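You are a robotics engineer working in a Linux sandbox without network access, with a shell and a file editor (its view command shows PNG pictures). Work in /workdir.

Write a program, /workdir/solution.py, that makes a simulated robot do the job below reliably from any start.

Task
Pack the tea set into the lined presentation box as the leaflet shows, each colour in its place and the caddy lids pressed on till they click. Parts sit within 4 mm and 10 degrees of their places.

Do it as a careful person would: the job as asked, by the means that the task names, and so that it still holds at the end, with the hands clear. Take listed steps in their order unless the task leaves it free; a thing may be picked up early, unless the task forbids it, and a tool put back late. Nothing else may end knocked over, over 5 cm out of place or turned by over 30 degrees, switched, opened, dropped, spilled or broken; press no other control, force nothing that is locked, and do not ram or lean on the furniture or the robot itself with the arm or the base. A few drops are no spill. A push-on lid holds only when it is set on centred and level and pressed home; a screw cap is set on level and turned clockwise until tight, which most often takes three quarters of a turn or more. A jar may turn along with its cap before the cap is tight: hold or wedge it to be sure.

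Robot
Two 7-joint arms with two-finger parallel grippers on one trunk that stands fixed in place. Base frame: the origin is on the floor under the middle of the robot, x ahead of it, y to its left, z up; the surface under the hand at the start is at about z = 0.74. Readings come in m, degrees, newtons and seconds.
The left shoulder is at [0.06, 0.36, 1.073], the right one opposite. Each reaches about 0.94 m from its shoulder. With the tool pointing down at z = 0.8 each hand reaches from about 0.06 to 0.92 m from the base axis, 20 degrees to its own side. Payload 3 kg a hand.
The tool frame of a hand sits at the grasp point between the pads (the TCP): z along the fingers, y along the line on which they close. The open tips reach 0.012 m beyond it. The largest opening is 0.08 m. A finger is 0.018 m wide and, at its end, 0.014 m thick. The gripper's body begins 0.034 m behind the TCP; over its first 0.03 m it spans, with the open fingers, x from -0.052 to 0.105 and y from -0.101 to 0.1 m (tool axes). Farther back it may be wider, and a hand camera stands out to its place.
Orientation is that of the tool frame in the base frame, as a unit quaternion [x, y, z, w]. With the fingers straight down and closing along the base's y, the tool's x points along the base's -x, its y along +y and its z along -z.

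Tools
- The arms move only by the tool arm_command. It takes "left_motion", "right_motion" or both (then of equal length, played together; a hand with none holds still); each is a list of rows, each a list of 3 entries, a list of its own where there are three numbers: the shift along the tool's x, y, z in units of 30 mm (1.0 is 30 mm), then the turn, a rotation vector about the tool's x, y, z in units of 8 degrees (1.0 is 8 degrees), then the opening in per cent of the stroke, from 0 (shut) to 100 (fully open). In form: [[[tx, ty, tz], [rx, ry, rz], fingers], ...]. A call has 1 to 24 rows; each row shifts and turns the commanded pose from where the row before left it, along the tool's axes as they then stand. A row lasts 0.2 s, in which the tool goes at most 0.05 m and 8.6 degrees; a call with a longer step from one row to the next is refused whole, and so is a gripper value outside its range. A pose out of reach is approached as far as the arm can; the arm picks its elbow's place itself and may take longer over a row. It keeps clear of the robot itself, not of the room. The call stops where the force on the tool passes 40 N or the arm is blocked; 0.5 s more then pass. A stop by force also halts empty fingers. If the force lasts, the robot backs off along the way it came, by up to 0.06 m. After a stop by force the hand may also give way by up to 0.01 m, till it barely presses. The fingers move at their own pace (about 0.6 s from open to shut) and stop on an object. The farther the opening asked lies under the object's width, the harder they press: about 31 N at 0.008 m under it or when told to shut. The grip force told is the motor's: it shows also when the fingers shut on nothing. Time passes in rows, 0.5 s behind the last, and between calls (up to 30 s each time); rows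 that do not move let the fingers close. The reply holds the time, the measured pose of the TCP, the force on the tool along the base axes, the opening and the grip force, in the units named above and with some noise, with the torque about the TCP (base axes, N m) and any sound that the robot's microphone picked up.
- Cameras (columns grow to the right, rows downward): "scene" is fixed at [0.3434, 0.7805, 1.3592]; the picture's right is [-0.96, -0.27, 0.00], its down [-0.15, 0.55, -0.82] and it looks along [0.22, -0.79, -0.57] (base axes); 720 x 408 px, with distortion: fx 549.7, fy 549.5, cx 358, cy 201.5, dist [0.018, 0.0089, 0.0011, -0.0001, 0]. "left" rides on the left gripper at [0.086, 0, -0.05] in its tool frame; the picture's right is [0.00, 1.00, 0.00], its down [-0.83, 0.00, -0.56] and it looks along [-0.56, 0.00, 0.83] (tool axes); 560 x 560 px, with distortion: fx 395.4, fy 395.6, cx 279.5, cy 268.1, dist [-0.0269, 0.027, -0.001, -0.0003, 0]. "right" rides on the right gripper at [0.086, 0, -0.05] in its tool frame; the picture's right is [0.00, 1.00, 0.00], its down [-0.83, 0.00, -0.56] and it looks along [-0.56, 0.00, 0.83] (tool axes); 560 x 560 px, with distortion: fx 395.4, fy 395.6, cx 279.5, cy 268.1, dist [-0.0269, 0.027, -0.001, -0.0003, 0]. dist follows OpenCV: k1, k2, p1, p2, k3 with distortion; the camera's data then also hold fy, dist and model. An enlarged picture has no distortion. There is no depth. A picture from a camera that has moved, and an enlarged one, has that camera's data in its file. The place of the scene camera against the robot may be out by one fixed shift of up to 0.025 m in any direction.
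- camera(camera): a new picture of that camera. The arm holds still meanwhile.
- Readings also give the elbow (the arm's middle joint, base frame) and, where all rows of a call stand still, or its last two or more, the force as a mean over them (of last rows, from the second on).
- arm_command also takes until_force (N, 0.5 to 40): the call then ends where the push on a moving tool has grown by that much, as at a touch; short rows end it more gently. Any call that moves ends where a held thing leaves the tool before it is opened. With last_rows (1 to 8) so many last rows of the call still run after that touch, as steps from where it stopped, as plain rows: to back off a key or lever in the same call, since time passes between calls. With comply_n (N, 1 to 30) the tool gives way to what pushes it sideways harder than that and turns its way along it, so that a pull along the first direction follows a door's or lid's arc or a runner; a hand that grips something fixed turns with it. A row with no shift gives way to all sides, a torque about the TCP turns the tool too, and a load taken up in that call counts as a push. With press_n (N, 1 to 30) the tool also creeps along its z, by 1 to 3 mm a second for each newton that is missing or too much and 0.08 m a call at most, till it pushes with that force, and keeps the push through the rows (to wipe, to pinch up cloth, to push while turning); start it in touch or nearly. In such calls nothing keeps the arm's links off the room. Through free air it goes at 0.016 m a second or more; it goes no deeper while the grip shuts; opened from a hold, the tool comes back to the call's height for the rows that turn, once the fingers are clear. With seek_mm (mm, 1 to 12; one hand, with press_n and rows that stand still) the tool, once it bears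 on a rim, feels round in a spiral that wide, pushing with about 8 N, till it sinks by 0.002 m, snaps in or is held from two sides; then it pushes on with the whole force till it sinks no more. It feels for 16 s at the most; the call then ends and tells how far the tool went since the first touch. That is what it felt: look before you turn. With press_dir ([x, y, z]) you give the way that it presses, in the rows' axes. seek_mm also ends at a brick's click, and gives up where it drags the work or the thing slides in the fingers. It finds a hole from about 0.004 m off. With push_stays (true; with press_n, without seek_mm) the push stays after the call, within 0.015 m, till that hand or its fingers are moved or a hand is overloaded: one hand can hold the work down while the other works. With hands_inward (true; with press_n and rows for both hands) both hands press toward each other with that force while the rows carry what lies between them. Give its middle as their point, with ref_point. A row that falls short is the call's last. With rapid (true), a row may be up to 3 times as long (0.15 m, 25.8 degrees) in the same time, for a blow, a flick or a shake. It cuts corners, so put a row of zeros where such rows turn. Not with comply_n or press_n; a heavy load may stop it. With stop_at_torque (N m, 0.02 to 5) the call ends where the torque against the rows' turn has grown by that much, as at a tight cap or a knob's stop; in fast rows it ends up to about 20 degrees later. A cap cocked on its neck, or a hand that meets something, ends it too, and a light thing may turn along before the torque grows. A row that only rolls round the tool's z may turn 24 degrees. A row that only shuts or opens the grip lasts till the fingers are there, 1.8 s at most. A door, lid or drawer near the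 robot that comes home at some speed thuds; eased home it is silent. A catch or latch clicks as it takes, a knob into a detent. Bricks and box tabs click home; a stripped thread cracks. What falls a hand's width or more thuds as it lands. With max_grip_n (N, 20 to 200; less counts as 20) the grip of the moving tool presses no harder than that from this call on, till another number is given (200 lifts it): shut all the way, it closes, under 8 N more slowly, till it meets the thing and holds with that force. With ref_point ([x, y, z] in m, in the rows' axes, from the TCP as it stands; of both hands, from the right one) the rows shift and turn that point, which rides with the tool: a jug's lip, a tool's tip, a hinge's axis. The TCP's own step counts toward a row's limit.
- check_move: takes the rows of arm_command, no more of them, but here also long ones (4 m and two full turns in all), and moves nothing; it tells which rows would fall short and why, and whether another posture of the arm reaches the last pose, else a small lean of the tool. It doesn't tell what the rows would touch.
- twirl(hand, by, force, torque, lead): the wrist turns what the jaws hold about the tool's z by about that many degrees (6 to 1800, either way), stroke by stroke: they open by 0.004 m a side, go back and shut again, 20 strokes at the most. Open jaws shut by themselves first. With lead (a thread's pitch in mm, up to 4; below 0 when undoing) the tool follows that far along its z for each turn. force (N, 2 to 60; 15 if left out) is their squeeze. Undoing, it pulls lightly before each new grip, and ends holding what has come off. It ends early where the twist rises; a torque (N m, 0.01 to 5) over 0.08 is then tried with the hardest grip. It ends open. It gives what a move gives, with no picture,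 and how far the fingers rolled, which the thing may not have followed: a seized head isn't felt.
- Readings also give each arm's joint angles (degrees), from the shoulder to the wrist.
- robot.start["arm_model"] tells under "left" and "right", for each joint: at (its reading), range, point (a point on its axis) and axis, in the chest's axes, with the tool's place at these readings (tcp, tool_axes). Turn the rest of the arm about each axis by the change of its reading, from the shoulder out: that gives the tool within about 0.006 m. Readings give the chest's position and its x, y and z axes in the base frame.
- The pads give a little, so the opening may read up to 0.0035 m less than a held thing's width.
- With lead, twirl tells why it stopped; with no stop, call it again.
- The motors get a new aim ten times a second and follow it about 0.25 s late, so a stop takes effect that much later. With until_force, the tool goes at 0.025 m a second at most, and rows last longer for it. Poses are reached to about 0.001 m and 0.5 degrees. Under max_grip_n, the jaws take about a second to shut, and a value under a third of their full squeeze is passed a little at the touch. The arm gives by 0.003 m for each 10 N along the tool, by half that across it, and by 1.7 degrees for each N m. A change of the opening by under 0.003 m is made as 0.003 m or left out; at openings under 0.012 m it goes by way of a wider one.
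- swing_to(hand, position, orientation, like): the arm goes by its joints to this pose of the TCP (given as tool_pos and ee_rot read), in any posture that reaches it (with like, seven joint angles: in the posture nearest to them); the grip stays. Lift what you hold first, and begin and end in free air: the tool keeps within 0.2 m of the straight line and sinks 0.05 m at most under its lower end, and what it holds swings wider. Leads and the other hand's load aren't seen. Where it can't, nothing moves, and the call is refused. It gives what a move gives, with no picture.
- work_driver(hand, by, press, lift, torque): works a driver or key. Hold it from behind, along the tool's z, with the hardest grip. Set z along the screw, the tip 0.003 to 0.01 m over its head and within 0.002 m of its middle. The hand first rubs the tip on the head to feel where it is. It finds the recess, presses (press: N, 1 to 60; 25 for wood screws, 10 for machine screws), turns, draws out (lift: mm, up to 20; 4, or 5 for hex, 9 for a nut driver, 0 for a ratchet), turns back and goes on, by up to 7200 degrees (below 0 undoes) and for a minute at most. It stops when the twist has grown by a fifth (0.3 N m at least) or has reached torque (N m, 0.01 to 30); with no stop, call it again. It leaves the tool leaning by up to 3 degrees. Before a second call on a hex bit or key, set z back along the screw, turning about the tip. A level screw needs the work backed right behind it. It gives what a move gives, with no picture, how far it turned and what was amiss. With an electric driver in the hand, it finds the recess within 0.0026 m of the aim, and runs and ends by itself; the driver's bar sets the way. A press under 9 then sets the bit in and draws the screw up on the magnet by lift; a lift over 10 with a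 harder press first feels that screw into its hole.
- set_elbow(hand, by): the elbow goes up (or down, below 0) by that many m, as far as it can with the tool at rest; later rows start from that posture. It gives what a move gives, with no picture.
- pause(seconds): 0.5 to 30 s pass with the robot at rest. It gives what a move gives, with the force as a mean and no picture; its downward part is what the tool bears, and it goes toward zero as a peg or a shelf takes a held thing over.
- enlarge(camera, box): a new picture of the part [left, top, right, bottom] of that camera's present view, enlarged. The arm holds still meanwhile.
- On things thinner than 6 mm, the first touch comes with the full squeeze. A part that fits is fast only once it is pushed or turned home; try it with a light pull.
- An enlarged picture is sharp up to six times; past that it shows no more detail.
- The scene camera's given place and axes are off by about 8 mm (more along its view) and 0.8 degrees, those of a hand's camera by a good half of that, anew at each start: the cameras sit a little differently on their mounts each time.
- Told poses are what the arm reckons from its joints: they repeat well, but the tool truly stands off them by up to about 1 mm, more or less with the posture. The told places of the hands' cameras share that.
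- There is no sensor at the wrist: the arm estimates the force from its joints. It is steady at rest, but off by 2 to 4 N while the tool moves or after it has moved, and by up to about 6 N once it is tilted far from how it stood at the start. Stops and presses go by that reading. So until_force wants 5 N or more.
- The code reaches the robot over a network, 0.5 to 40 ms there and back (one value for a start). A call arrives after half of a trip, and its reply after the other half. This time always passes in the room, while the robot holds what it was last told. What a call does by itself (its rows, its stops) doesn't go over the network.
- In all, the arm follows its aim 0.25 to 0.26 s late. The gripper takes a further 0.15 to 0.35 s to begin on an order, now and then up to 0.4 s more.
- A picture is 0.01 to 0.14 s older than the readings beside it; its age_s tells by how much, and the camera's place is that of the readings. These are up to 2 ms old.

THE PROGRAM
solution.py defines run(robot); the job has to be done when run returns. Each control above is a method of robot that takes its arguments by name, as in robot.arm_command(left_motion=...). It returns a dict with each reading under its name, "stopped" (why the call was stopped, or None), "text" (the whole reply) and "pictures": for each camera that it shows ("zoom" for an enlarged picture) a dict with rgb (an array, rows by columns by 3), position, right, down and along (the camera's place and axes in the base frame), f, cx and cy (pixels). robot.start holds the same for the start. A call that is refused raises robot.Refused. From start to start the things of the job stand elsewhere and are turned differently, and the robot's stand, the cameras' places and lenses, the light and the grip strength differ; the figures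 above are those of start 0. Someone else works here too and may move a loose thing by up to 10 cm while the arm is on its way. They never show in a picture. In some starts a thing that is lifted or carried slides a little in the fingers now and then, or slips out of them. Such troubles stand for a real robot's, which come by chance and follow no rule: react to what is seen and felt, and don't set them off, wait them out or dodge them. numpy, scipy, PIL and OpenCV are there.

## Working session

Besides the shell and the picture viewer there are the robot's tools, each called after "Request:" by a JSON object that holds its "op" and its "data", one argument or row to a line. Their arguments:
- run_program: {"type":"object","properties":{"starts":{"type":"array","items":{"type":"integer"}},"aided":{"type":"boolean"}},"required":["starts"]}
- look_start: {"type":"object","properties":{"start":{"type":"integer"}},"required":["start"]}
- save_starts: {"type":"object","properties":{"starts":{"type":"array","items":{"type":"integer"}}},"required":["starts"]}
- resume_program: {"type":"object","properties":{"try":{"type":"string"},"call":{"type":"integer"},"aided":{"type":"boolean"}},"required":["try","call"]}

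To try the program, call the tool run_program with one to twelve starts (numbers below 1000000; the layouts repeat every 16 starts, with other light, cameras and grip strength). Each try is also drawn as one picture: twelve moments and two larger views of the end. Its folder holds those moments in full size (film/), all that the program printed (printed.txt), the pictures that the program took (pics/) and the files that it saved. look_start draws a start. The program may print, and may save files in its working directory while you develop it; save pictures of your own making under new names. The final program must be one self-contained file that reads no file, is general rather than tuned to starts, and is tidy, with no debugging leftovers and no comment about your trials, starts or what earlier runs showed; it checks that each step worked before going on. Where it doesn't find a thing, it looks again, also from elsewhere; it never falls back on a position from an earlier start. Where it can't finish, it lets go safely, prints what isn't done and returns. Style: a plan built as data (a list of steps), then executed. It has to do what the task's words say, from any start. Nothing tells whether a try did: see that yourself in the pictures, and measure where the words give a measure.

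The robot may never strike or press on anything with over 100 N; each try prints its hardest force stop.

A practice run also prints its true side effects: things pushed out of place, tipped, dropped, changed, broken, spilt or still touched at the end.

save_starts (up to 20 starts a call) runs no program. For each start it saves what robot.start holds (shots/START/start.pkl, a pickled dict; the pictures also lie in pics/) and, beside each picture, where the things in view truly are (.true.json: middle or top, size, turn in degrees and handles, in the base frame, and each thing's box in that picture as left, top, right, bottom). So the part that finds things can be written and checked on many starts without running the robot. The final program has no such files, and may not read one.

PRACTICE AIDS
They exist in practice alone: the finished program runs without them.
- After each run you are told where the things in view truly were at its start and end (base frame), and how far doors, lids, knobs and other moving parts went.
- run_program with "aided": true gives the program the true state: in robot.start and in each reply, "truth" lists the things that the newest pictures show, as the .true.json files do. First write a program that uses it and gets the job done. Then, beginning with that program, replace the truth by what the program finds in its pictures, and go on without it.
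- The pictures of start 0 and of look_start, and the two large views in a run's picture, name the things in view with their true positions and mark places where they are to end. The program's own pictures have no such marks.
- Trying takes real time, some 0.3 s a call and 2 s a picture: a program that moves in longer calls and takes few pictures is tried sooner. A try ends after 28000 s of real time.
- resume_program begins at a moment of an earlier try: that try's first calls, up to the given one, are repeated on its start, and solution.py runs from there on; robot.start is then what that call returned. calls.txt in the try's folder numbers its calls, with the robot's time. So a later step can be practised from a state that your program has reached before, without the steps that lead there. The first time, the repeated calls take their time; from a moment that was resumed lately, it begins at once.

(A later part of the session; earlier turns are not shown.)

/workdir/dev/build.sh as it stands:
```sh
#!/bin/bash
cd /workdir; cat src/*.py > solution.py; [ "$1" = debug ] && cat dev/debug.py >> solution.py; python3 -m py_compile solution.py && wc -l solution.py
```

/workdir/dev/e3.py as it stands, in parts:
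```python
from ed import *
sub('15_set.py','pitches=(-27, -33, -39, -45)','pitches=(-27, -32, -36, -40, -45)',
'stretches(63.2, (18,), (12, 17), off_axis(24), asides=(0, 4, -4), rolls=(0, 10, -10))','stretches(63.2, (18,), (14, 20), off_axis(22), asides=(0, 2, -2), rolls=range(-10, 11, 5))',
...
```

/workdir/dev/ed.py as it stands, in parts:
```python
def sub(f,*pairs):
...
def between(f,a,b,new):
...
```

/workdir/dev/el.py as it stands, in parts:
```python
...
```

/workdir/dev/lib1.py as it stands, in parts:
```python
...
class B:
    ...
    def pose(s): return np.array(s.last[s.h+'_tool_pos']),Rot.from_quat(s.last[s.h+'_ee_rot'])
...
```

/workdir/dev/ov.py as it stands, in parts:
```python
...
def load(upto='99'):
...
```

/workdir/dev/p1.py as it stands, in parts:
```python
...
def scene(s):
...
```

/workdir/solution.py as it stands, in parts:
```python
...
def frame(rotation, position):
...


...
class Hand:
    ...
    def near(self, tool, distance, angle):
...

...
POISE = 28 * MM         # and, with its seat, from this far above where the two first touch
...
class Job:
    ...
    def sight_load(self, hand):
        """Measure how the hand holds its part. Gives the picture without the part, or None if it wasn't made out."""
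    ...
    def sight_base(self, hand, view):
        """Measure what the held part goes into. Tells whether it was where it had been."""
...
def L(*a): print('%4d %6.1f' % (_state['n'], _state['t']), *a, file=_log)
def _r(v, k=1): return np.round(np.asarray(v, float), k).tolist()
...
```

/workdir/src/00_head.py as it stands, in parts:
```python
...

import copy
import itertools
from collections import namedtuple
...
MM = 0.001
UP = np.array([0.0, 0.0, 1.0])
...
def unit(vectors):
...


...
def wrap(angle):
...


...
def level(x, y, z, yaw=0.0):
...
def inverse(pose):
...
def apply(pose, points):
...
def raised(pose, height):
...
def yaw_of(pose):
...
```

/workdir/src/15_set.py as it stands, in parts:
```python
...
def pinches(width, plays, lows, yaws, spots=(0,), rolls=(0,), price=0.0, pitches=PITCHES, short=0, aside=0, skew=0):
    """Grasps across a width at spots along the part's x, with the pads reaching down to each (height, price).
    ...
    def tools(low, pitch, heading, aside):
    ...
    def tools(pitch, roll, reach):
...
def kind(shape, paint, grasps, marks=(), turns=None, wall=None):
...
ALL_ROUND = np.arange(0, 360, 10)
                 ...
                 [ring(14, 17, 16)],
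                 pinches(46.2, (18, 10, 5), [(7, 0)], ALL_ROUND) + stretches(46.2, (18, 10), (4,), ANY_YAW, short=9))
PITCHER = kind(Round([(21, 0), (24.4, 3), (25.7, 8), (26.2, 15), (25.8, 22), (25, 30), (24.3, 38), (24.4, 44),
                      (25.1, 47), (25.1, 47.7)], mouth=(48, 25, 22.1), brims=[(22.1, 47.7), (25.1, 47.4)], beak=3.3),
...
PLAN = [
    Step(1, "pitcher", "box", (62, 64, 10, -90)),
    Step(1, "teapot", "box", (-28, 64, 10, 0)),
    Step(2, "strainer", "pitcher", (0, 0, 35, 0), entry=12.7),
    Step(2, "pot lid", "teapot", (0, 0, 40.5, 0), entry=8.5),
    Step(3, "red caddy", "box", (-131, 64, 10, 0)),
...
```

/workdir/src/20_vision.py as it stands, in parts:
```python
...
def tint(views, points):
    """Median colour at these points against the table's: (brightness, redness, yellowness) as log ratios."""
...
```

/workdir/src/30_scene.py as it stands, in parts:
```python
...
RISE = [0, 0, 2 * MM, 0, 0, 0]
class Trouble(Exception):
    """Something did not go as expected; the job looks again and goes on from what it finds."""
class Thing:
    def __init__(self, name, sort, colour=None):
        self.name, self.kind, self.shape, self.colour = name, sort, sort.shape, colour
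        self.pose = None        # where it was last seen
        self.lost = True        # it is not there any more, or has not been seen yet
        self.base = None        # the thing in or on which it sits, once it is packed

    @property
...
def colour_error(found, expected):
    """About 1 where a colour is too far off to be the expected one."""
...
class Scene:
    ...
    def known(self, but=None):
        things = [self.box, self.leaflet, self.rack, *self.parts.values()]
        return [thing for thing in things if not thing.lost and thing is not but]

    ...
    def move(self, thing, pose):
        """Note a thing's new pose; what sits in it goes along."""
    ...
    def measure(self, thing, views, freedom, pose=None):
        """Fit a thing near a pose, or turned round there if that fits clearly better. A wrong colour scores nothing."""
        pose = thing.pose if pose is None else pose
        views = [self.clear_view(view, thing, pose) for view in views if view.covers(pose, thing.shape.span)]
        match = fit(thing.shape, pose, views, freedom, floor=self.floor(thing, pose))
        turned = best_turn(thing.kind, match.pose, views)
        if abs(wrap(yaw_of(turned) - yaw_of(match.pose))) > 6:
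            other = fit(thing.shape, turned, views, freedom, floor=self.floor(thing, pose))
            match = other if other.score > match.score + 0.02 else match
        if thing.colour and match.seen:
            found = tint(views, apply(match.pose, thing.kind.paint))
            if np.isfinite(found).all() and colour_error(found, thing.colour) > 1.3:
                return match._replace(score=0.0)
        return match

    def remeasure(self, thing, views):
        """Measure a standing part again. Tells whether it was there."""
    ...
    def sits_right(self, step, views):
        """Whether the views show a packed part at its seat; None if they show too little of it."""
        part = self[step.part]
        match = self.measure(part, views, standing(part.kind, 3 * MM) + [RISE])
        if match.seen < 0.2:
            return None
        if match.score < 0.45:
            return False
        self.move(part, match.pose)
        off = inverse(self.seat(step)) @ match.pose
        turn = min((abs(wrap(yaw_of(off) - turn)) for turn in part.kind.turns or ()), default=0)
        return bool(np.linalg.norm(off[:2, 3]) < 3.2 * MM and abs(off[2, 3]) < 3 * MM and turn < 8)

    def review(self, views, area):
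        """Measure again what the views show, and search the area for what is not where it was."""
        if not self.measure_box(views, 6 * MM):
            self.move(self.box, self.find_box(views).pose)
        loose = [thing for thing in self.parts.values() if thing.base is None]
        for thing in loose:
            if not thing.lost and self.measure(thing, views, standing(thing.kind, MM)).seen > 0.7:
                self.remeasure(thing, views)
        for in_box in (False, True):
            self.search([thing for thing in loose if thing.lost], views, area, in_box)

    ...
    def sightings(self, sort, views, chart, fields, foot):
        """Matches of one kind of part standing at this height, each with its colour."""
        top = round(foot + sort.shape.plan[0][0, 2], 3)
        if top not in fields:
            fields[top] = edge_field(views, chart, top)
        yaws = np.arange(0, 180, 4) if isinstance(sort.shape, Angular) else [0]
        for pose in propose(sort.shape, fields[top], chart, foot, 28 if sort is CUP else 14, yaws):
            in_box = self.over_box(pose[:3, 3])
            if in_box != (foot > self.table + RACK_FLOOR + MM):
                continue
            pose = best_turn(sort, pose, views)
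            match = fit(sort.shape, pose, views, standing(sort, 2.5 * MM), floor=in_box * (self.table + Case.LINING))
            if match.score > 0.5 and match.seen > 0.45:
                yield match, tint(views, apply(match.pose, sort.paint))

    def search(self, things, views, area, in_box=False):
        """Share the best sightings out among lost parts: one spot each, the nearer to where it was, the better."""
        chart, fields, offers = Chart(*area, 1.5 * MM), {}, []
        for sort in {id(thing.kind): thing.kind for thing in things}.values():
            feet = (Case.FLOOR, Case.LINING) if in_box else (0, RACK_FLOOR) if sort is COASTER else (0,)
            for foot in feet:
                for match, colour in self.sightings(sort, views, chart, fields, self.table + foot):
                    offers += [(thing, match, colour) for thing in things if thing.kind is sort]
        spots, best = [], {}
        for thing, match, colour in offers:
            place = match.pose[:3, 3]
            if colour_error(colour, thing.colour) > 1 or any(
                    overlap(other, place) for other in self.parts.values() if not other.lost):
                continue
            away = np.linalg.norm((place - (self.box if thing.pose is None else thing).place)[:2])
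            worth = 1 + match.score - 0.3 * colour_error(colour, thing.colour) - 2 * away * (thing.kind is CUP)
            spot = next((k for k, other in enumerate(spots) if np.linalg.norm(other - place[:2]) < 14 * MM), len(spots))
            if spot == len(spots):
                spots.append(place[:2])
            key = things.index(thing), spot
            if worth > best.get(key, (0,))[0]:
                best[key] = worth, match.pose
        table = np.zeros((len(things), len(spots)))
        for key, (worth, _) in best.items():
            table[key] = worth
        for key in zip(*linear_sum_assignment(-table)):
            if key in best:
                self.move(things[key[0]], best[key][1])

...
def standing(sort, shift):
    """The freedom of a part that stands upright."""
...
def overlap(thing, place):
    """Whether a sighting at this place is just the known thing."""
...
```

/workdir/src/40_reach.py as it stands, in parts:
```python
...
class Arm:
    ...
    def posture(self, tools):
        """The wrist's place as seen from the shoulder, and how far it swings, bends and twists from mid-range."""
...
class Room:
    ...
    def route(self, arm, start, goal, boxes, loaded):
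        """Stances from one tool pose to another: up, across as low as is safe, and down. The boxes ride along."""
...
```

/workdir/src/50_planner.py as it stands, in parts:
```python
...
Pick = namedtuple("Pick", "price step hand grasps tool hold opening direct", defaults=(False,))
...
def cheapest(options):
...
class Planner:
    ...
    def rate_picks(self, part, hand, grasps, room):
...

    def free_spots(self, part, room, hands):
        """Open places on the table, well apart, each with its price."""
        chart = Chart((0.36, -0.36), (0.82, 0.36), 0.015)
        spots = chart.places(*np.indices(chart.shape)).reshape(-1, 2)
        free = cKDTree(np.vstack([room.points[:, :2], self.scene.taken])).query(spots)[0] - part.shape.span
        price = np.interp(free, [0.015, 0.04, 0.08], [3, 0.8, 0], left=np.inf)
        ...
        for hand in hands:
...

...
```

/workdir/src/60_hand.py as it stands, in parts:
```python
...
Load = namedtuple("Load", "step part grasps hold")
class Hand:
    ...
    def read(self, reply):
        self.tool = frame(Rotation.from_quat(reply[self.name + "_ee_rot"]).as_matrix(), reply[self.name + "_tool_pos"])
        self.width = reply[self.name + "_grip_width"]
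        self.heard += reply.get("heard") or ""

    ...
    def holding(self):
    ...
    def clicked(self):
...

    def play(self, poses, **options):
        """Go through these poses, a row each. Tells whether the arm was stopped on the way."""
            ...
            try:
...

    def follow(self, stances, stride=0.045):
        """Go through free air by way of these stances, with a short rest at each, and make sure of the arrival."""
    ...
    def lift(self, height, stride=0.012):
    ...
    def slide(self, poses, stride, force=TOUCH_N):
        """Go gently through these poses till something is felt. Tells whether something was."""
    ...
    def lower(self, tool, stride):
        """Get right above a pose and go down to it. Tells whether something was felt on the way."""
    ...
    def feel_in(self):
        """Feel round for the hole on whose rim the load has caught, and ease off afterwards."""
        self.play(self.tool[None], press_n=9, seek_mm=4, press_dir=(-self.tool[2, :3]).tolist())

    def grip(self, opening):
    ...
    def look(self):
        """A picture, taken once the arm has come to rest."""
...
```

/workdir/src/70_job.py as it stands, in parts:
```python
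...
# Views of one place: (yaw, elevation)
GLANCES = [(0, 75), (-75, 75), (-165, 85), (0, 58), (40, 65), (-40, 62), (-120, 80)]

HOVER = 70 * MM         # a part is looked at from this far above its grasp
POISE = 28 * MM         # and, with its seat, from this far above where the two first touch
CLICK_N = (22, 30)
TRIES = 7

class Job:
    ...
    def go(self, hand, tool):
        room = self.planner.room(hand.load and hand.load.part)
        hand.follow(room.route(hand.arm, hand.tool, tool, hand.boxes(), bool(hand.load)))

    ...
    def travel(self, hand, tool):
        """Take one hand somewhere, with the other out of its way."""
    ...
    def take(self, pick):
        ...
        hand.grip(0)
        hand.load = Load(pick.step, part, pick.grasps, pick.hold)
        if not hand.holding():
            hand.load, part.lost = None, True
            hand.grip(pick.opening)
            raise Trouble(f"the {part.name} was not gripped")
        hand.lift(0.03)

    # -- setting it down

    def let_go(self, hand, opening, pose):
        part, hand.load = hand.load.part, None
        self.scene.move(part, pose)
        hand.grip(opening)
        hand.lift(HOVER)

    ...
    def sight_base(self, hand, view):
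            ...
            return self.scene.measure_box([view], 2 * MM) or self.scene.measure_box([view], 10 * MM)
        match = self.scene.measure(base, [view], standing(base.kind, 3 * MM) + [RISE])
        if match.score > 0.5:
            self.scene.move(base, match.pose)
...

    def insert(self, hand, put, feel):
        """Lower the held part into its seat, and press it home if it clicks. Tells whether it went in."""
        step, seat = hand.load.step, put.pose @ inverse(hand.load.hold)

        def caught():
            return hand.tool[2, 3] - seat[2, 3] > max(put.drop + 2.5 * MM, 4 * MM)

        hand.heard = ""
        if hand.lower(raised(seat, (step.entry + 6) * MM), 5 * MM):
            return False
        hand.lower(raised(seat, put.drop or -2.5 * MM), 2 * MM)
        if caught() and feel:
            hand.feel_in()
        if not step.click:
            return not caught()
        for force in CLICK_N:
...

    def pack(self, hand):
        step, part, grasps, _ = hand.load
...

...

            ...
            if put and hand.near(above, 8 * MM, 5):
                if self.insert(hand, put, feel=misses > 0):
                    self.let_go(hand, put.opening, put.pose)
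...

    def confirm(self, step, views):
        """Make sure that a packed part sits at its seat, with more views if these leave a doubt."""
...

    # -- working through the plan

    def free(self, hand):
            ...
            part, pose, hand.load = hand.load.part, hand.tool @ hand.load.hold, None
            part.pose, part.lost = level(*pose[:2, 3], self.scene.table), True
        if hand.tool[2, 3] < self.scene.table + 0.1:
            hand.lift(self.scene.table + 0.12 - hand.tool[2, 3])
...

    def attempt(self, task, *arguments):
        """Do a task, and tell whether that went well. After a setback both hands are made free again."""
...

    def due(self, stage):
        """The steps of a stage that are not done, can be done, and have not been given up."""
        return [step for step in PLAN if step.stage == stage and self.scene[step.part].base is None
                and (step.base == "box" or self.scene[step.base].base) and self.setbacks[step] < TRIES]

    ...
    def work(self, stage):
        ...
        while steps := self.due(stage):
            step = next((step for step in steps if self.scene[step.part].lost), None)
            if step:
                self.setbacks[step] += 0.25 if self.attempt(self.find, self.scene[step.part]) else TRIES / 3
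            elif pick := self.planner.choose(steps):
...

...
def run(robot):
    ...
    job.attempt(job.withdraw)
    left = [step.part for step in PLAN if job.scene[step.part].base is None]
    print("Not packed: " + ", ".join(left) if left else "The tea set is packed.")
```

```bash
cd /workdir/dev; cat > e1.py <<'E'
from ed import *
sub('15_set.py',
 'pinches(46.2, (18, 10, 5), [(7, 0)], ALL_ROUND) + stretches', 'pinches(46.2, (18, 10, 5), [(8.5, 0)], ALL_ROUND) + stretches',
 'PITCHER = kind(', 'LID_PUSHES = pinches(0, (12,), [(17, 0)], ALL_ROUND)\nPITCHER = kind(')
sub('30_scene.py',
 '''        self.base = None        # the thing in or on which it sits, once it is packed
''','''        self.held = False
        self.base = None        # the thing in or on which it sits, once it is packed
        self.clicked = False
''',
 '''if not thing.lost and thing is not but]''','''if not (thing.lost or thing.held or thing is but)]''',
 '''        if thing.colour and match.seen:
            found = tint(views, apply(match.pose, thing.kind.paint))
            if np.isfinite(found).all() and colour_error(found, thing.colour) > 1.3:
                return match._replace(score=0.0)
        return match
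''','''        if thing.colour and match.seen:
            found = tint(views, apply(match.pose, thing.kind.paint))
            errors = [colour_error(found, other.colour) for other in self.parts.values() if other.kind is thing.kind]
            if colour_error(found, thing.colour) > 1.3 and min(errors) < 0.6:
                return match._replace(score=0.0)
        return match
''',
 '''if that fits clearly better. A wrong colour scores nothing."""''','''if that fits clearly better. Another's colour scores nothing."""''',
 '''        part = self[step.part]
        match = self.measure(part, views, standing(part.kind, 3 * MM) + [RISE])
        if match.seen < 0.2:
            return None
        if match.score < 0.45:
            return False
        self.move(part, match.pose)
        off = inverse(self.seat(step)) @ match.pose
        turn = min((abs(wrap(yaw_of(off) - turn)) for turn in part.kind.turns or ()), default=0)
        return bool(np.linalg.norm(off[:2, 3]) < 3.2 * MM and abs(off[2, 3]) < 3 * MM and turn < 8)
''','''        part, seat = self[step.part], self.seat(step)
        start = level(*seat[:3, 3], yaw_of(part.pose))
        match = self.measure(part, views, standing(part.kind, 3 * MM), start)
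        higher = self.measure(part, views, standing(part.kind, 3 * MM) + [RISE], raised(start, 3 * MM))
        match = higher if higher.score > match.score + 0.1 and higher.pose[2, 3] > seat[2, 3] else match
        if match.seen < 0.2:
            return None
        if match.score < 0.45:
            return False
        self.move(part, match.pose)
        off = inverse(seat) @ match.pose
        turn = min((abs(wrap(yaw_of(off) - turn)) for turn in part.kind.turns or ()), default=0)
        return bool(np.linalg.norm(off[:2, 3]) < 3.2 * MM and off[2, 3] < 3 * MM and turn < 8)
''',
 '''        loose = [thing for thing in self.parts.values() if thing.base is None]
''','''        loose = [thing for thing in self.parts.values() if thing.base is None and not thing.held]
''',
 '''            if match.score > 0.5 and match.seen > 0.45:''','''            if match.score > (0.68 if in_box else 0.5) and match.seen > 0.45:''',
 '''                    overlap(other, place) for other in self.parts.values() if not other.lost):''',
 '''                    overlap(other, place) for other in self.known() if other.colour):''')
sub('50_planner.py',
 '''    def free_spots(self''','''    def push(self, step):
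        """The best way to press a lid that sits on its caddy."""
        lid, options = self.scene[step.part], []
        room = self.room(lid)
        for pushes, hand in itertools.product(LID_PUSHES, self.hands):
            price = self.rate_picks(lid, hand, pushes, room)[0]
            options.append(Pick(price.min(), step, hand, pushes, lid.pose @ pushes.tools[price.argmin()], None, 0))
        return cheapest(options)

    def free_spots(self''')
sub('60_hand.py',
 '''        self.width = reply[self.name + "_grip_width"]
''','''        self.width, self.elbow = reply[self.name + "_grip_width"], np.array(reply[self.name + "_elbow"])
''',
 '''    def play(self, poses, **options):''','''    def raise_elbow(self):
        """Bring the elbow back up if it has swung out to one side."""
        wrist, elbow = self.arm.posture(self.tool)[0], self.elbow - self.arm.shoulder
        side = unit(np.cross(UP, wrist))
        if abs(elbow @ side) > 0.5 * elbow @ np.cross(unit(wrist), side):
            with contextlib.suppress(self.robot.Refused):
                self.read(self.robot.set_elbow(hand=self.name, by=0.3))

    def play(self, poses, **options):''',
 '''has caught, and ease off afterwards."""''','''has caught."""''')
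sub('00_head.py','import copy\n','import contextlib\nimport copy\n')
sub('70_job.py',
 'CLICK_N = (22, 30)\n','CLICK_N = 28\n',
 '''        room = self.planner.room(hand.load and hand.load.part)
        hand.follow(room.route(''','''        hand.raise_elbow()
        hand.follow(self.planner.room().route(''',
 '''GLANCES = [(0, 75), (-75, 75), (-165, 85), (0, 58), (40, 65), (-40, 62), (-120, 80)]''',
 '''GLANCES = [(0, 75), (-75, 75), (-165, 85), (0, 58), (40, 65), (-40, 62), (-120, 80), (-25, 48), (25, 48)]''',
 '''        hand.load = Load(pick.step, part, pick.grasps, pick.hold)
        if not hand.holding():
            hand.load, part.lost = None, True
            hand.grip(pick.opening)
            raise Trouble(f"the {part.name} was not gripped")
        hand.lift(0.03)
''','''        hand.load = Load(pick.step, part, pick.grasps, pick.hold)
        if not hand.holding():
            hand.load, part.lost = None, True
            hand.grip(pick.opening)
            raise Trouble(f"the {part.name} was not gripped")
        part.held = True
        hand.lift(0.03)
''',
 '''        part, hand.load = hand.load.part, None
        self.scene.move(part, pose)
''','''        part, hand.load = hand.load.part, None
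        part.held = False
        self.scene.move(part, pose)
''',
 '''            part.pose, part.lost = level(*pose[:2, 3], self.scene.table), True
''','''            part.pose, part.lost, part.held = level(*pose[:2, 3], self.scene.table), True, False
''',
 '''3 * MM) + [RISE])
        if match.score > 0.5:''','''3 * MM) + [RISE])
        if match.score > 0.5:''')
between('70_job.py','    def insert(self','    def pack(self','''    def insert(self, hand, put, feel):
        """Lower the held part into its seat, feeling for that if it catches. Tells whether it went in."""
        step, seat = hand.load.step, put.pose @ inverse(hand.load.hold)

        def caught():
            return hand.tool[2, 3] - seat[2, 3] > max(put.drop + 2.5 * MM, min(4, 0.4 * step.entry) * MM)

        if hand.lower(raised(seat, (step.entry + 6) * MM), 5 * MM):
            return False
        hand.lower(raised(seat, put.drop or -2.5 * MM), 2 * MM)
        if caught() and feel:
            hand.feel_in()
        return not caught()

''')
sub('70_job.py','self.insert(hand, put, feel=misses > 0)','self.insert(hand, put, feel=misses > 0 or step.click)',
 '''    # -- working through the plan
''','''    def press(self, step):
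        """Press a lid that sits on its caddy with the shut fingers, till it clicks."""
        lid, push = self.scene[step.part], self.planner.push(step)
        if not push:
            raise Trouble(f"there is no way to press the {lid.name}")
        hand, hand.opening, hand.heard = push.hand, 0, ""
        self.travel(hand, raised(push.tool, 0.03))
        hand.lower(raised(push.tool, 4 * MM), 5 * MM)
        hand.slide([raised(push.tool, -CLICK_N * 0.65 * MM)], MM, CLICK_N)
        lid.clicked = hand.clicked()
        hand.lift(HOVER)
        self.confirm(step, [hand.look()])
        if not lid.clicked:
            raise Trouble(f"the {lid.name} did not click")

    # -- working through the plan
''',
 '''    def due(self, stage):
        """The steps of a stage that are not done, can be done, and have not been given up."""
        return [step for step in PLAN if step.stage == stage and self.scene[step.part].base is None
''','''    def done(self, step):
        part = self.scene[step.part]
        return part.base is not None and (part.clicked or not step.click)

    def due(self, stage):
        """The steps of a stage that are not done, can be done, and have not been given up."""
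        return [step for step in PLAN if step.stage == stage and not self.done(step)
''',
 '''            step = next((step for step in steps if self.scene[step.part].lost), None)
            if step:
''','''            if step := next((step for step in steps if self.scene[step.part].base), None):
                self.setbacks[step] += 2 * (not self.attempt(self.press, step))
            elif step := next((step for step in steps if self.scene[step.part].lost), None):
''',
 '''    left = [step.part for step in PLAN if job.scene[step.part].base is None]
    print("Not packed: "''','''    left = [step.part for step in PLAN if not job.done(step)]
    print("Not done: "''')
E
python3 e1.py; cd ..; dev/build.sh debug; grep -n "set_elbow" -r runs/009_start0/calls.txt runs/010_start0/calls.txt runs/00[2-8]*/calls.txt | head -5; for r in 014_start19 014_start28 011_start9; do (cd dev; python3 el.py $r | cut -c1-700); done
```

```text
1961 solution.py
runs/008_start7/calls.txt:10:10 15.3 s set_elbow
left 2:-2 10:16 14:-6 42:22 47:36 60:-12 83:21 89:45 212:26 257:41 270:27 279:-1 356:25 360:-17 376:39 378:-20
right 1:9 34:26 41:-10 61:24 62:39 68:14 82:0 104:24 111:1 117:20 127:3 128:-31 132:-10 134:3 287:18 302:5 315:18 337:43 340:71 343:44 344:30 346:-12 364:9 370:39 374:-34 385:-50 391:-22 393:-39 398:-16 401:-35 405:-13 409:-27 420:-52 424:-30 426:-51 431:-27 433:33 434:46
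left 2:-2 10:16 14:-5 43:16 57:35 58:49 72:24 79:9 273:-4 281:16 285:-9 310:7 316:35 320:-29 336:-42 342:-27 355:-44 405:-58 427:-41 502:-54 506:-37 525:-56 533:-31 537:-53 562:-68 570:-44 574:-65 599:-80 607:-64 611:-76 642:-91 644:-75 679:-89 681:-73 710:-87 720:-72 742:-90 746:-76
right 1:8 28:21 41:-13 102:8 106:35 113:16 119:55 122:37 127:60 129:40 134:63 136:44 141:63 143:47 148:66 150:48 167:65 170:50 175:66 177:54 182:70 185:57 189:73 194:61 196:76 205:63 254:33 259:52 261:65 264:37 269:55 287:20 289:-15 299:-47 304:-19 307:-33 332:-19 334:-42 434:-29 477:-41 487:-27 500:-42 510:-54 514:-30 516:-43 521:-25 523:29 524:46 539:18 541:-14 578:18 584:50 590:13 595:42 613:19 615:-14 652:17 658:49 664:12 669:41 687:19 689:-14 704:4 706:28 709:46 724:18 726:-14 738:46
left 2:-1 10:14 14:-3 36:24 59:-8 75:9 101:-3 116:27 131:-15 161:-47 167:-25 203:-50 230:-28 382:-15 384:-31 389:-19 391:-39 396:-19 398:-40 403:-16 405:32 406:47
right 1:10 28:-4 60:19 74:1 147:16 231:-5 240:7 247:-6 312:6
```

```bash
cd /workdir; cat > dev/x1.py <<'E'

# experiment: capture range of the insertions
PLAN[:] = [s for s in PLAN if s.part in ('red caddy', 'green caddy', 'red lid', 'green lid', 'coaster 1')]
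OFFS = {'red caddy': [(2.5, 0), (0, 2.5)], 'red lid': [(1.2, 0), (-1.2, 0), (0, 1.2), (0, -1.2)], 'green lid': [(2.2, 0), (0, 2.2), (-2, -2)], 'coaster 1': [(0, 2), (3, 0)]}
_insert = Job.insert
def _xinsert(self, hand, put, feel):
    step = hand.load.step
    while OFFS.get(step.part):
        dx, dy = OFFS[step.part].pop(0)
        L('#### TRIAL', step.part, dx, dy)
        shift = hand.tool[:3, :2] @ [dx * MM, dy * MM] * [1, 1, 0]
        p = put._replace(pose=frame(np.eye(3), shift) @ put.pose)
        seat = p.pose @ inverse(hand.load.hold)
        ok = _insert(self, hand, p, True)
        L('#### RESULT', ok, 'tool-seat', _r(hand.tool[:3, :3].T @ (hand.tool[:3, 3] - seat[:3, 3]) * 1e3))
        hand.lift(seat[2, 3] + step.entry * MM + POISE - hand.tool[2, 3])
        for _ in range(2):
            view = self.sight_load(hand); self.sight_base(hand, view)
            put = self.planner.seat(step, hand, hand.load.grasps, hand.load.hold)
            above = raised(put.pose, step.entry * MM + POISE) @ inverse(hand.load.hold)
            if hand.near(above, 8 * MM, 3): break
            self.travel(hand, above)
    return _insert(self, hand, put, feel)
Job.insert = _xinsert
E
dev/build.sh debug; cat dev/x1.py >> solution.py
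```

```text
1961 solution.py
```

Request:
{"op": "run_program", "data": {
  "starts": [28]
}}

```text
start 28: the program ran to its end; ended at 369 s after 177 calls; force stops 0; side effects: none; picture: runs/015_start28/film.png
truly, at the start (base frame, m): lined presentation box middle [0.63, 0.0, 0.759], turned -90.0 degrees; tasting cup middle [0.502, 0.267, 0.754], turned -40.0 degrees; tasting cup middle [0.459, 0.074, 0.754], turned -174.0 degrees; tasting cup middle [0.944, 0.287, 0.754], turned 158.0 degrees; tasting cup middle [0.588, 0.321, 0.754], turned 36.0 degrees; tasting cup middle [0.584, 0.231, 0.754], turned -118.0 degrees; tasting cup middle [0.672, 0.235, 0.754], turned 77.0 degrees; little teapot middle [0.794, 0.202, 0.765], turned -93.0 degrees; little teapot lid middle [0.812, 0.119, 0.754], turned -175.0 degrees; sharing pitcher middle [0.785, -0.147, 0.764], turned 100.0 degrees; tea strainer middle [0.796, -0.004, 0.75], turned 80.0 degrees; sample caddy middle [0.42, -0.01, 0.765], turned 52.0 degrees; sample caddy middle [0.411, -0.317, 0.765], turned -62.0 degrees; cup coaster middle [0.656, -0.267, 0.772], turned -104.0 degrees; cup coaster middle [0.65, -0.291, 0.772], turned -104.0 degrees; cup coaster middle [0.644, -0.316, 0.772], turned -104.0 degrees
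truly, at the end (base frame, m): lined presentation box middle [0.631, 0.0, 0.759], turned -90.0 degrees; tasting cup middle [0.502, 0.267, 0.754], turned -40.0 degrees; tasting cup middle [0.459, 0.074, 0.754], turned -174.0 degrees; tasting cup middle [0.944, 0.287, 0.754], turned 158.0 degrees; tasting cup middle [0.588, 0.321, 0.754], turned 36.0 degrees; tasting cup middle [0.584, 0.231, 0.754], turned -118.0 degrees; tasting cup middle [0.672, 0.235, 0.754], turned 77.0 degrees; little teapot middle [0.794, 0.202, 0.765], turned -93.0 degrees; little teapot lid middle [0.812, 0.119, 0.754], turned -175.0 degrees; sharing pitcher middle [0.785, -0.147, 0.764], turned 100.0 degrees; tea strainer middle [0.796, -0.004, 0.75], turned 80.0 degrees; sample caddy middle [0.695, 0.132, 0.775], turned 114.0 degrees; sample caddy middle [0.697, -0.131, 0.775], turned 5.0 degrees; cup coaster middle [0.656, -0.267, 0.772], turned -104.0 degrees; cup coaster middle [0.65, -0.291, 0.772], turned -104.0 degrees; cup coaster middle [0.644, -0.316, 0.772], turned -104.0 degrees
The tea set is packed.
```

```bash
cd /workdir; sed -n '16,400p' runs/015_start28/log.txt | grep -v "seat price\|final\| move " | cut -c1-260 | sed 's/ q $//'
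```

```text
  27   38.7 == CHOOSE red caddy left direct price 1.3 [0.421, -0.009, 0.782] [0.0, -0.0, 0.0] open 64.0  0.0s
  31   66.6       fit CADDY pic [31] score 0.94 seen 1.00 d[-0.4, 0.7, 0.0] r[0.0, 0.0, 0.0]
  32   69.2     l feel n10  z 68.7 err [0.1, 0.2, 0.7] 0.3deg w 63.9 F [0.0, 0.4, -0.3]
  33   71.7     l feel n10  z 41.2 err [0.4, 0.0, -0.8] 0.3deg w 63.9 F [0.3, 0.3, -0.1]
  37   78.4       fit CADDY pic [37] score 0.95 seen 0.69 held d[-0.6, 0.3, -0.3] r[0.0, -0.2, 0.0]
  37   78.4       fit BOX pic [37] score 0.98 seen 0.15 d[-1.0, -0.4, -0.3] r[0.0, 0.0, 0.1]
  37   78.4 #### TRIAL red caddy 2.5 0
  38   80.2     l feel n6  z 71.1 err [-0.0, -0.5, -0.4] 0.2deg w 45.4 F [0.7, 0.6, -0.3]
  39   82.2     l feel n12 STOP z 65.2 err [0.6, -0.5, 16.2] 0.2deg w 45.4 F [0.2, 1.1, 0.7]
  40   88.0    TEXT the left tool went since the first touch: [0.0001, 0.0021, -0.0137] | stopped in row 1 (left hand): it sank and bears again, or is held from two sides; the commanded pose is now the measured one
  40   88.0     l feel n1 STOP z 51.5 err [-0.2, 2.3, -13.7] 1.1deg w 45.4 F [-0.4, -0.3, -0.3]
  40   88.0 #### RESULT True tool-seat [-1.8, 0.6, -0.0]
  42   89.7       fit CADDY pic [42] score 0.94 seen 0.70 held d[0.1, 0.2, -0.1] r[-0.0, 0.5, 0.0]
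  42   89.7       fit BOX pic [42] score 0.98 seen 0.15 d[-0.2, -0.7, -0.2] r[0.0, 0.0, 0.2]
  42   89.7 #### TRIAL red caddy 0 2.5
  43   91.6     l feel n6  z 71.1 err [-0.1, 0.3, -0.3] 0.3deg w 45.4 F [1.3, 0.5, -0.2]
  44   93.5     l feel n12 STOP z 65.3 err [-0.3, -0.6, 16.4] 0.3deg w 45.4 F [0.0, 0.6, -0.5]
  45  111.7    TEXT the left tool went since the first touch: [0.0007, -0.0001, -0.0001]
  45  111.7     l feel n1  z 51.3 err [1.8, 0.6, -14.0] 0.9deg w 45.2 F [-2.5, 3.5, 7.2]
  45  111.7 #### RESULT True tool-seat [-0.8, -1.3, 0.1]
  48  114.5       fit CADDY pic [48] score 0.95 seen 0.69 held d[-0.2, -0.2, -0.1] r[0.0, -0.3, -0.0]
  48  114.5       fit BOX pic [48] score 0.98 seen 0.15 d[-2.6, -1.2, -0.2] r[0.0, 0.0, -0.1]
  49  116.3     l feel n6  z 71.0 err [0.0, -0.7, -0.3] 0.3deg w 45.2 F [1.0, 0.5, 0.0]
  50  119.3     l feel n12  z 51.5 err [0.0, 0.8, 2.7] 0.2deg w 45.2 F [-0.6, 1.3, 4.1]
  53  122.9       fit CADDY pic [53] score 0.94 seen 1.00 d[0.6, 0.5, 0.0] r[0.0, 0.0, 0.0]
  53  122.9       fit CADDY pic [53] score 0.96 seen 1.00 d[-0.4, 0.4, -1.9] r[0.0, 0.0, 0.0]
  53  122.9 == CHOOSE green caddy right direct price 1.4 [0.411, -0.317, 0.783] [0.0, -7.0, 0.0] open 64.0  0.0s
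  56  128.6       fit CADDY pic [56] score 0.91 seen 1.00 d[0.3, -0.2, 0.0] r[0.0, 0.0, 0.0]
  57  131.2     r feel n10  z 69.4 err [0.8, -0.6, 0.4] 0.2deg w 63.9 F [1.6, -1.5, 0.9]
  58  133.8     r feel n10  z 43.3 err [-0.4, -0.4, 0.3] 0.3deg w 63.9 F [3.3, -1.8, 2.4]
  62  140.2       fit CADDY pic [62] score 0.94 seen 0.69 held d[0.3, 0.1, -0.1] r[0.0, -0.4, -0.0]
  62  140.2       fit BOX pic [62] score 0.99 seen 0.22 d[1.8, -0.5, 0.4] r[0.0, 0.0, -0.1]
  63  142.0     r feel n6  z 73.5 err [-0.2, -0.0, 0.2] 0.1deg w 45.4 F [1.3, -2.4, 1.3]
  64  145.2     r feel n12 STOP z 53.5 err [1.2, 0.4, 2.7] 0.1deg w 45.4 F [0.9, -2.6, 2.9]
  67  148.2       fit CADDY pic [67] score 0.94 seen 1.00 d[1.0, -0.4, 0.0] r[0.0, 0.0, 0.0]
  67  148.2       fit CADDY pic [67] score 0.97 seen 1.00 d[-0.0, -0.4, -1.7] r[0.0, 0.0, 0.0]
  67  148.2 == CHOOSE red lid right direct price 1.5 [0.455, -0.232, 0.762] [50.0, -7.0, 0.0] open 64.2  0.0s
  69  150.5       fit CADDY_LID pic [69] score 0.96 seen 1.00 d[-1.0, -0.1, 0.0] r[0.0, 0.0, 0.0]
  70  153.1     r feel n10  z 48.3 err [0.4, 1.0, 0.8] 0.3deg w 64.4 F [2.3, -0.4, 1.6]
  71  155.6     r feel n10  z 22.1 err [-0.1, -0.6, 0.6] 0.2deg w 64.4 F [3.1, -0.1, 1.6]
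  76  165.4       fit CADDY_LID pic [76] score 0.97 seen 0.65 held d[-0.3, 0.3, 0.2] r[-0.0, -0.1, 0.0]
  76  165.4       fit CADDY pic [76] score 0.97 seen 0.53 d[0.9, -0.9, 0.4] r[0.0, 0.0, 0.0]
  76  165.4 #### TRIAL red lid 1.2 0
  77  167.0     r feel n5  z 88.2 err [0.0, 0.7, -0.3] 0.4deg w 44.0 F [3.2, -0.7, 2.4]
  78  169.2     r feel n8  z 77.4 err [0.3, -0.2, 3.4] 0.3deg w 44.0 F [0.0, -2.5, 4.8]
  78  169.2 #### RESULT True tool-seat [0.3, 0.4, -0.8]
  81  171.8       fit CADDY_LID pic [81] score 0.97 seen 0.67 held d[-0.1, -0.3, 0.2] r[0.0, -0.2, -0.0]
  81  171.8       fit CADDY pic [81] score 0.96 seen 0.51 d[0.3, -0.8, -0.2] r[0.0, 0.0, 0.0]
  81  171.8 #### TRIAL red lid -1.2 0
  82  173.6     r feel n6  z 89.0 err [0.6, 0.1, 0.5] 0.3deg w 44.0 F [1.3, -0.9, 0.1]
  83  175.7     r feel n8 STOP z 77.4 err [-0.3, 0.0, 3.4] 0.4deg w 44.0 F [3.8, -0.8, 1.3]
  83  175.7 #### RESULT True tool-seat [-0.1, -0.2, -0.9]
  85  177.2       fit CADDY_LID pic [85] score 0.97 seen 0.65 held d[0.1, 0.2, -0.2] r[0.0, -0.2, 0.0]
  85  177.2       fit CADDY pic [85] score 0.97 seen 0.53 d[-0.8, 0.2, 0.2] r[0.0, 0.0, 0.0]
  85  177.2 #### TRIAL red lid 0 1.2
  86  179.0     r feel n6  z 88.7 err [-0.4, 0.4, 0.1] 0.1deg w 44.0 F [1.2, -0.6, 0.6]
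  87  181.1     r feel n8  z 77.0 err [-0.2, 0.4, 2.9] 0.1deg w 44.0 F [1.0, -1.8, 6.5]
  87  181.1 #### RESULT True tool-seat [0.1, -0.4, -0.4]
  90  183.8       fit CADDY_LID pic [90] score 0.98 seen 0.65 held d[0.2, -0.2, -0.1] r[-0.0, -0.2, 0.0]
  90  183.8       fit CADDY pic [90] score 0.97 seen 0.50 d[-0.2, -0.7, 0.0] r[0.0, 0.0, 0.0]
  90  183.8 #### TRIAL red lid 0 -1.2
  91  185.6     r feel n6  z 88.3 err [-0.2, 0.4, -0.2] 0.2deg w 44.0 F [-0.1, -1.4, 1.0]
  92  187.7     r feel n8  z 77.3 err [-0.4, -0.3, 3.3] 0.1deg w 44.0 F [2.5, -1.1, 5.7]
  92  187.7 #### RESULT True tool-seat [-0.3, 0.1, -0.9]
  94  189.2       fit CADDY_LID pic [94] score 0.99 seen 0.67 held d[-0.1, 0.4, 0.5] r[0.0, 0.0, -0.0]
  94  189.2       fit CADDY pic [94] score 0.96 seen 0.50 d[0.6, 0.4, -0.3] r[0.0, 0.0, 0.0]
  95  190.8     r feel n5  z 88.8 err [-0.2, 0.3, 0.2] 0.3deg w 44.0 F [2.6, -0.8, 2.5]
  96  192.9     r feel n8  z 77.2 err [0.6, -0.6, 3.1] 0.1deg w 44.0 F [2.1, -1.9, 7.5]
 100  197.7       fit CADDY_LID pic [100] score 0.79 seen 1.00 d[0.0, 0.7, 0.0] r[0.0, 0.0, 0.0]
 100  197.7       fit CADDY_LID pic [100] score 0.79 seen 1.00 d[-0.5, 0.0, -1.9] r[0.0, 0.0, 0.0]
 101  199.2    TEXT right hand out of reach, approached as far as the arm can: row 1
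 105  211.7     l feel n6  z 87.7 err [0.3, 0.0, 0.1] 0.4deg w 0.0 F [1.8, 0.9, -1.9]
 106  215.9    TEXT heard: snap
 106  215.9     l feel n23 STOP z 84.1 err [1.0, -0.3, 18.7] 0.1deg w 0.0 F [0.1, 0.7, 2.0]
 108  218.0       fit CADDY_LID pic [108] score 0.74 seen 1.00 d[0.8, -0.6, 0.0] r[0.0, 0.0, 0.0]
 108  218.0       fit CADDY_LID pic [108] score 0.74 seen 1.00 d[1.2, -0.4, -2.4] r[0.0, 0.0, 0.0]
 108  218.0 == CHOOSE green lid right direct price 0.7 [0.534, -0.245, 0.76] [0.0, -0.0, 0.0] open 64.2  0.0s
 111  224.2       fit CADDY_LID pic [111] score 0.90 seen 1.00 d[-0.3, -0.2, 0.0] r[0.0, 0.0, 0.0]
 112  226.8     r feel n10  z 47.0 err [0.6, 0.0, 0.5] 0.0deg w 63.9 F [2.5, 0.5, 0.6]
 113  229.3     r feel n10  z 21.1 err [0.3, -0.2, 0.6] 0.1deg w 63.9 F [1.7, -1.3, 1.3]
 117  235.0       fit CADDY_LID pic [117] score 0.90 seen 0.66 held d[1.0, 0.3, -0.2] r[0.0, 0.3, -0.0]
 117  235.0       fit CADDY pic [117] score 0.96 seen 0.59 d[-0.4, 0.6, 0.4] r[0.0, 0.0, 0.0]
 117  235.0 #### TRIAL green lid 2.2 0
 118  236.6     r feel n5  z 88.2 err [0.3, -0.1, 1.0] 0.3deg w 44.0 F [1.8, -0.4, -0.2]
 119  238.9     r feel n9 STOP z 76.2 err [0.4, -0.1, 3.5] 0.4deg w 44.0 F [2.1, -1.1, 4.1]
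 119  238.9 #### RESULT True tool-seat [-0.4, -0.1, -1.0]
 121  240.4       fit CADDY_LID pic [121] score 0.95 seen 0.64 held d[0.3, -0.2, -0.4] r[0.0, 0.8, -0.0]
 121  240.4       fit CADDY pic [121] score 0.95 seen 0.61 d[-1.5, 1.3, -0.1] r[0.0, 0.0, 0.0]
 121  240.4 #### TRIAL green lid 0 2.2
 122  242.2     r feel n6  z 86.0 err [-0.6, 0.1, -0.7] 0.3deg w 44.0 F [1.6, -0.7, 1.4]
 123  244.4     r feel n8  z 76.0 err [1.0, -0.4, 3.8] 0.2deg w 44.0 F [2.0, -3.0, 6.4]
 123  244.4 #### RESULT True tool-seat [-1.1, -0.4, -1.2]
 126  247.0       fit CADDY_LID pic [126] score 0.95 seen 0.66 held d[0.1, 0.2, -0.0] r[0.0, 0.5, 0.0]
 126  247.0       fit CADDY pic [126] score 0.94 seen 0.65 d[1.1, 0.4, 0.4] r[0.0, 0.0, 0.0]
 126  247.0 #### TRIAL green lid -2 -2
 127  248.8     r feel n6  z 87.1 err [0.0, 0.0, 0.0] 0.3deg w 44.0 F [2.7, -0.2, 2.2]
 128  251.0     r feel n8 STOP z 80.1 err [0.8, 0.3, 7.5] 0.7deg w 44.0 F [3.0, -1.6, -0.9]
 129  268.1    TEXT the right tool went since the first touch: [-0.0004, -0.0024, -0.0039]
 129  268.1     r feel n1  z 76.0 err [0.0, -2.6, -4.1] 0.9deg w 44.0 F [0.8, 5.5, 6.6]
 129  268.1 #### RESULT True tool-seat [-0.8, -2.3, -0.9]
 132  270.8       fit CADDY_LID pic [132] score 0.95 seen 0.65 held d[-0.3, 0.1, -0.2] r[0.0, 1.6, -0.0]
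 132  270.8       fit CADDY pic [132] score 0.95 seen 0.66 d[-1.8, -3.6, 0.1] r[0.0, 0.0, 0.0]
 133  272.6     r feel n6  z 87.0 err [-0.4, 0.3, 0.0] 0.4deg w 44.0 F [0.5, -1.1, 1.9]
 134  274.7     r feel n8  z 76.0 err [1.0, 0.1, 3.5] 0.3deg w 44.0 F [0.6, -0.2, 7.1]
 137  278.3       fit CADDY_LID pic [137] score 0.91 seen 1.00 d[1.8, -0.1, 0.0] r[0.0, 0.0, 0.0]
 137  278.3       fit CADDY_LID pic [137] score 0.89 seen 1.00 d[-0.7, 0.0, -0.5] r[0.0, 0.0, 0.0]
 139  281.8     r feel n6  z 88.2 err [0.5, 0.0, -0.1] 0.0deg w 0.0 F [3.1, -1.1, 0.7]
 140  286.1    TEXT heard: snap
 140  286.1     r feel n23 STOP z 85.3 err [1.7, 0.2, 19.2] 0.0deg w 0.0 F [3.7, -1.8, 3.9]
 142  288.2       fit CADDY_LID pic [142] score 0.93 seen 1.00 d[2.0, 0.1, 0.0] r[0.0, 0.0, 0.0]
 142  288.2       fit CADDY_LID pic [142] score 0.92 seen 1.00 d[-0.4, 0.3, -0.2] r[0.0, 0.0, 0.0]
 142  288.2 == CHOOSE coaster 1 right direct price 5.4 [0.639, -0.34, 0.795] [-104.0, -0.0, 0.0] open 70.0  0.1s
 144  292.3       fit COASTER pic [144] score 0.91 seen 0.83 d[0.1, 0.6, 0.0] r[0.0, 0.0, 0.2]
 145  294.9     r feel n10  z 80.2 err [0.5, -0.5, -0.8] 0.6deg w 69.9 F [2.2, -1.4, 2.3]
 146  297.4     r feel n10  z 56.0 err [-0.7, 0.6, 1.0] 0.3deg w 69.9 F [2.6, -2.0, 1.6]
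 151  308.6       fit COASTER pic [151] score 0.92 seen 0.79 held d[-1.1, 0.1, 0.6] r[-0.0, -0.3, 0.1]
 151  308.6       fit BOX pic [151] score 0.99 seen 0.44 d[1.4, 0.2, 0.1] r[0.0, 0.0, 0.3]
 151  308.6 #### TRIAL coaster 1 0 2
 152  310.5     r feel n6  z 81.5 err [1.2, -0.1, 0.8] 0.4deg w 53.4 F [1.6, -2.2, 1.2]
 153  312.4     r feel n13 STOP z 74.9 err [0.1, 0.0, 16.7] 0.1deg w 53.4 F [1.8, -3.9, 1.6]
 154  316.7    TEXT the right tool went since the first touch: [0.0015, -0.0008, -0.0137] | stopped in row 1 (right hand): it sank and bears again, or is held from two sides; the commanded pose is now the measured one
 154  316.7     r feel n1 STOP z 60.9 err [1.6, -0.7, -14.0] 0.4deg w 53.4 F [1.6, -0.6, -0.4]
 154  316.7 #### RESULT True tool-seat [0.7, -1.7, -0.2]
 156  318.4       fit COASTER pic [156] score 0.90 seen 0.79 held d[-0.1, 0.2, 0.2] r[-0.0, 0.6, 0.1]
 156  318.4       fit BOX pic [156] score 0.99 seen 0.45 d[0.6, 0.9, 0.3] r[0.0, 0.0, -0.3]
 156  318.4 #### TRIAL coaster 1 3 0
 157  320.2     r feel n6  z 81.4 err [-0.6, -0.5, 0.3] 0.3deg w 53.4 F [2.8, -1.2, -0.3]
 158  321.9     r feel n12 STOP z 74.8 err [0.4, 0.6, 16.2] 0.4deg w 53.4 F [2.3, -1.3, 2.0]
 159  339.0    TEXT the right tool went since the first touch: [0.0008, 0.0004, -0.002]
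 159  339.0     r feel n1  z 72.7 err [0.9, 0.6, -2.1] 0.8deg w 53.4 F [-1.9, 0.1, 7.5]
 159  339.0 #### RESULT False tool-seat [-1.3, -1.3, -11.6]
 162  341.6       fit COASTER pic [162] score 0.91 seen 0.79 held d[-0.2, 0.1, -2.1] r[-0.0, 4.3, -0.8]
 162  341.6       fit BOX pic [162] score 0.99 seen 0.45 d[1.0, 2.3, 0.3] r[0.0, 0.0, 0.2]
 164  343.7       fit COASTER pic [164] score 0.87 seen 0.78 held d[-0.5, -0.2, 0.1] r[-0.0, 0.2, -0.0]
 164  343.7       fit BOX pic [164] score 0.99 seen 0.41 d[-0.2, 0.1, 0.3] r[0.0, 0.0, -0.0]
 165  345.5     r feel n6  z 78.7 err [0.5, -0.2, -0.3] 0.3deg w 53.4 F [1.8, 0.3, -0.1]
 166  348.5     r feel n12  z 59.0 err [-0.4, -0.1, 2.5] 0.3deg w 53.4 F [0.8, -1.8, 4.2]
 169  351.5       fit COASTER pic [169] score 0.93 seen 1.00 d[0.1, -0.2, 0.0] r[0.0, 0.0, -0.1]
 169  351.5       fit COASTER pic [169] score 0.93 seen 1.00 d[0.2, -0.2, -2.9] r[0.0, 0.0, -0.1]
 175  361.9       fit BOX pic [171, 173, 175] score 0.98 seen 2.44 d[-0.3, 0.4, 0.1] r[0.0, 0.0, 0.0]
 175  361.9       fit PITCHER pic [171, 173, 175] score 0.96 seen 1.61 d[-1.0, 0.2, 0.0] r[0.0, 0.0, -0.2]
 175  361.9       fit TEAPOT pic [171, 173, 175] score 0.82 seen 1.02 d[0.1, 0.9, 0.0] r[0.0, 0.0, -0.4]
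 175  361.9       fit TEAPOT pic [171, 173, 175] score 0.68 seen 1.19 d[0.1, 0.0, 0.0] r[0.0, 0.0, -0.3]
 175  361.9       fit STRAINER pic [171, 173, 175] score 0.95 seen 3.00 d[0.1, -1.0, 0.0] r[0.0, 0.0, 0.0]
 175  361.9       fit POT_LID pic [171, 173, 175] score 0.92 seen 1.80 d[-0.6, 0.5, 0.0] r[0.0, 0.0, -0.2]
 175  361.9       fit CUP pic [171, 173, 175] score 0.80 seen 3.00 d[-0.0, -0.7, 0.0] r[0.0, 0.0, 0.0]
 175  361.9       fit CUP pic [171, 173, 175] score 0.84 seen 2.12 d[0.1, -1.1, 0.0] r[0.0, 0.0, 0.0]
 175  361.9       fit CUP pic [171, 173, 175] score 0.84 seen 1.82 d[0.9, 0.5, 0.0] r[0.0, 0.0, 0.0]
 175  361.9 STOCK 1s table 0.74 lost [] box [0.6321, 0.0003, 0.7401]
 175  361.9       fit CADDY_LID pic [171, 173, 175] score 0.71 seen 2.61 d[1.1, 0.0, 0.0] r[0.0, 0.0, 0.0]
 175  361.9       fit CADDY_LID pic [171, 173, 175] score 0.71 seen 2.62 d[1.1, -0.4, -3.7] r[0.0, 0.0, 0.0]
 175  361.9       fit CADDY_LID pic [171, 173, 175] score 0.88 seen 2.54 d[1.1, 1.0, 0.0] r[0.0, 0.0, 0.0]
 175  361.9       fit CADDY_LID pic [171, 173, 175] score 0.87 seen 2.54 d[1.1, 1.1, -2.9] r[0.0, 0.0, 0.0]
 175  361.9       fit COASTER pic [171, 173, 175] score 0.78 seen 3.00 d[-0.1, -0.3, 0.0] r[0.0, 0.0, 0.2]
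 175  361.9       fit COASTER pic [171, 173, 175] score 0.80 seen 3.00 d[-0.0, -0.3, -3.8] r[0.0, 0.0, 0.2]
 177  369.1 END real 346 cpu 27
```

```bash
cd /workdir; grep -n "set_elbow" runs/015_start28/calls.txt; cd dev; python3 el.py 015_start28; python3 - <<'E'
import pickle,numpy as np
l=pickle.load(open('/workdir/runs/015_start28/rec.pkl','rb'))
for i,(n,k,r) in enumerate(l):
    if n=='set_elbow':
        h=k['hand']; p=l[i-1][2]
        print(i,h,p[h+'_elbow'],'->',r[h+'_elbow'],'dtool',np.round((np.array(r[h+'_tool_pos'])-p[h+'_tool_pos'])*1e3,1),'dt',round(r['t']-p['t'],1),p[h+'_joint angles'],r[h+'_joint angles'],r['stopped'])
E
sed -n '/^ 100 /,/^ 105 /p' ../runs/015_start28/log.txt | cut -c1-200
```

```text
101:101 199.2 s set_elbow
left 2:-1 10:16 14:-5 30:17 54:-2 104:13 109:-1
right 1:8 28:-6 58:6 61:23 68:7 74:46 102:2 163:14 176:0
 100  197.7       fit CADDY_LID pic [100] score 0.79 seen 1.00 d[0.0, 0.7, 0.0] r[0.0, 0.0, 0.0]
 100  197.7       fit CADDY_LID pic [100] score 0.79 seen 1.00 d[-0.5, 0.0, -1.9] r[0.0, 0.0, 0.0]
 101  199.2    TEXT right hand out of reach, approached as far as the arm can: row 1
 103  206.7     r move n32  z 339.5 err [-0.2, 0.1, -0.5] 0.2deg w 58.0 F [3.2, 1.3, 0.9] q [-10.0, -39.0, -8.0, 153.0, -5.0, 66.0, -14.0]
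 104  210.0     l move n14  z 113.1 err [-0.1, 0.7, -0.5] 0.4deg w 0.0 F [1.2, -0.5, 0.3] q [4.0, 39.0, 18.0, 98.0, -16.0, 46.0, 29.0]
 105  211.7     l feel n6  z 87.7 err [0.3, 0.0, 0.1] 0.4deg w 0.0 F [1.8, 0.9, -1.9] q Traceback (most recent call last):
  File "<stdin>", line 6, in <module>
KeyError: 'right_elbow'
```

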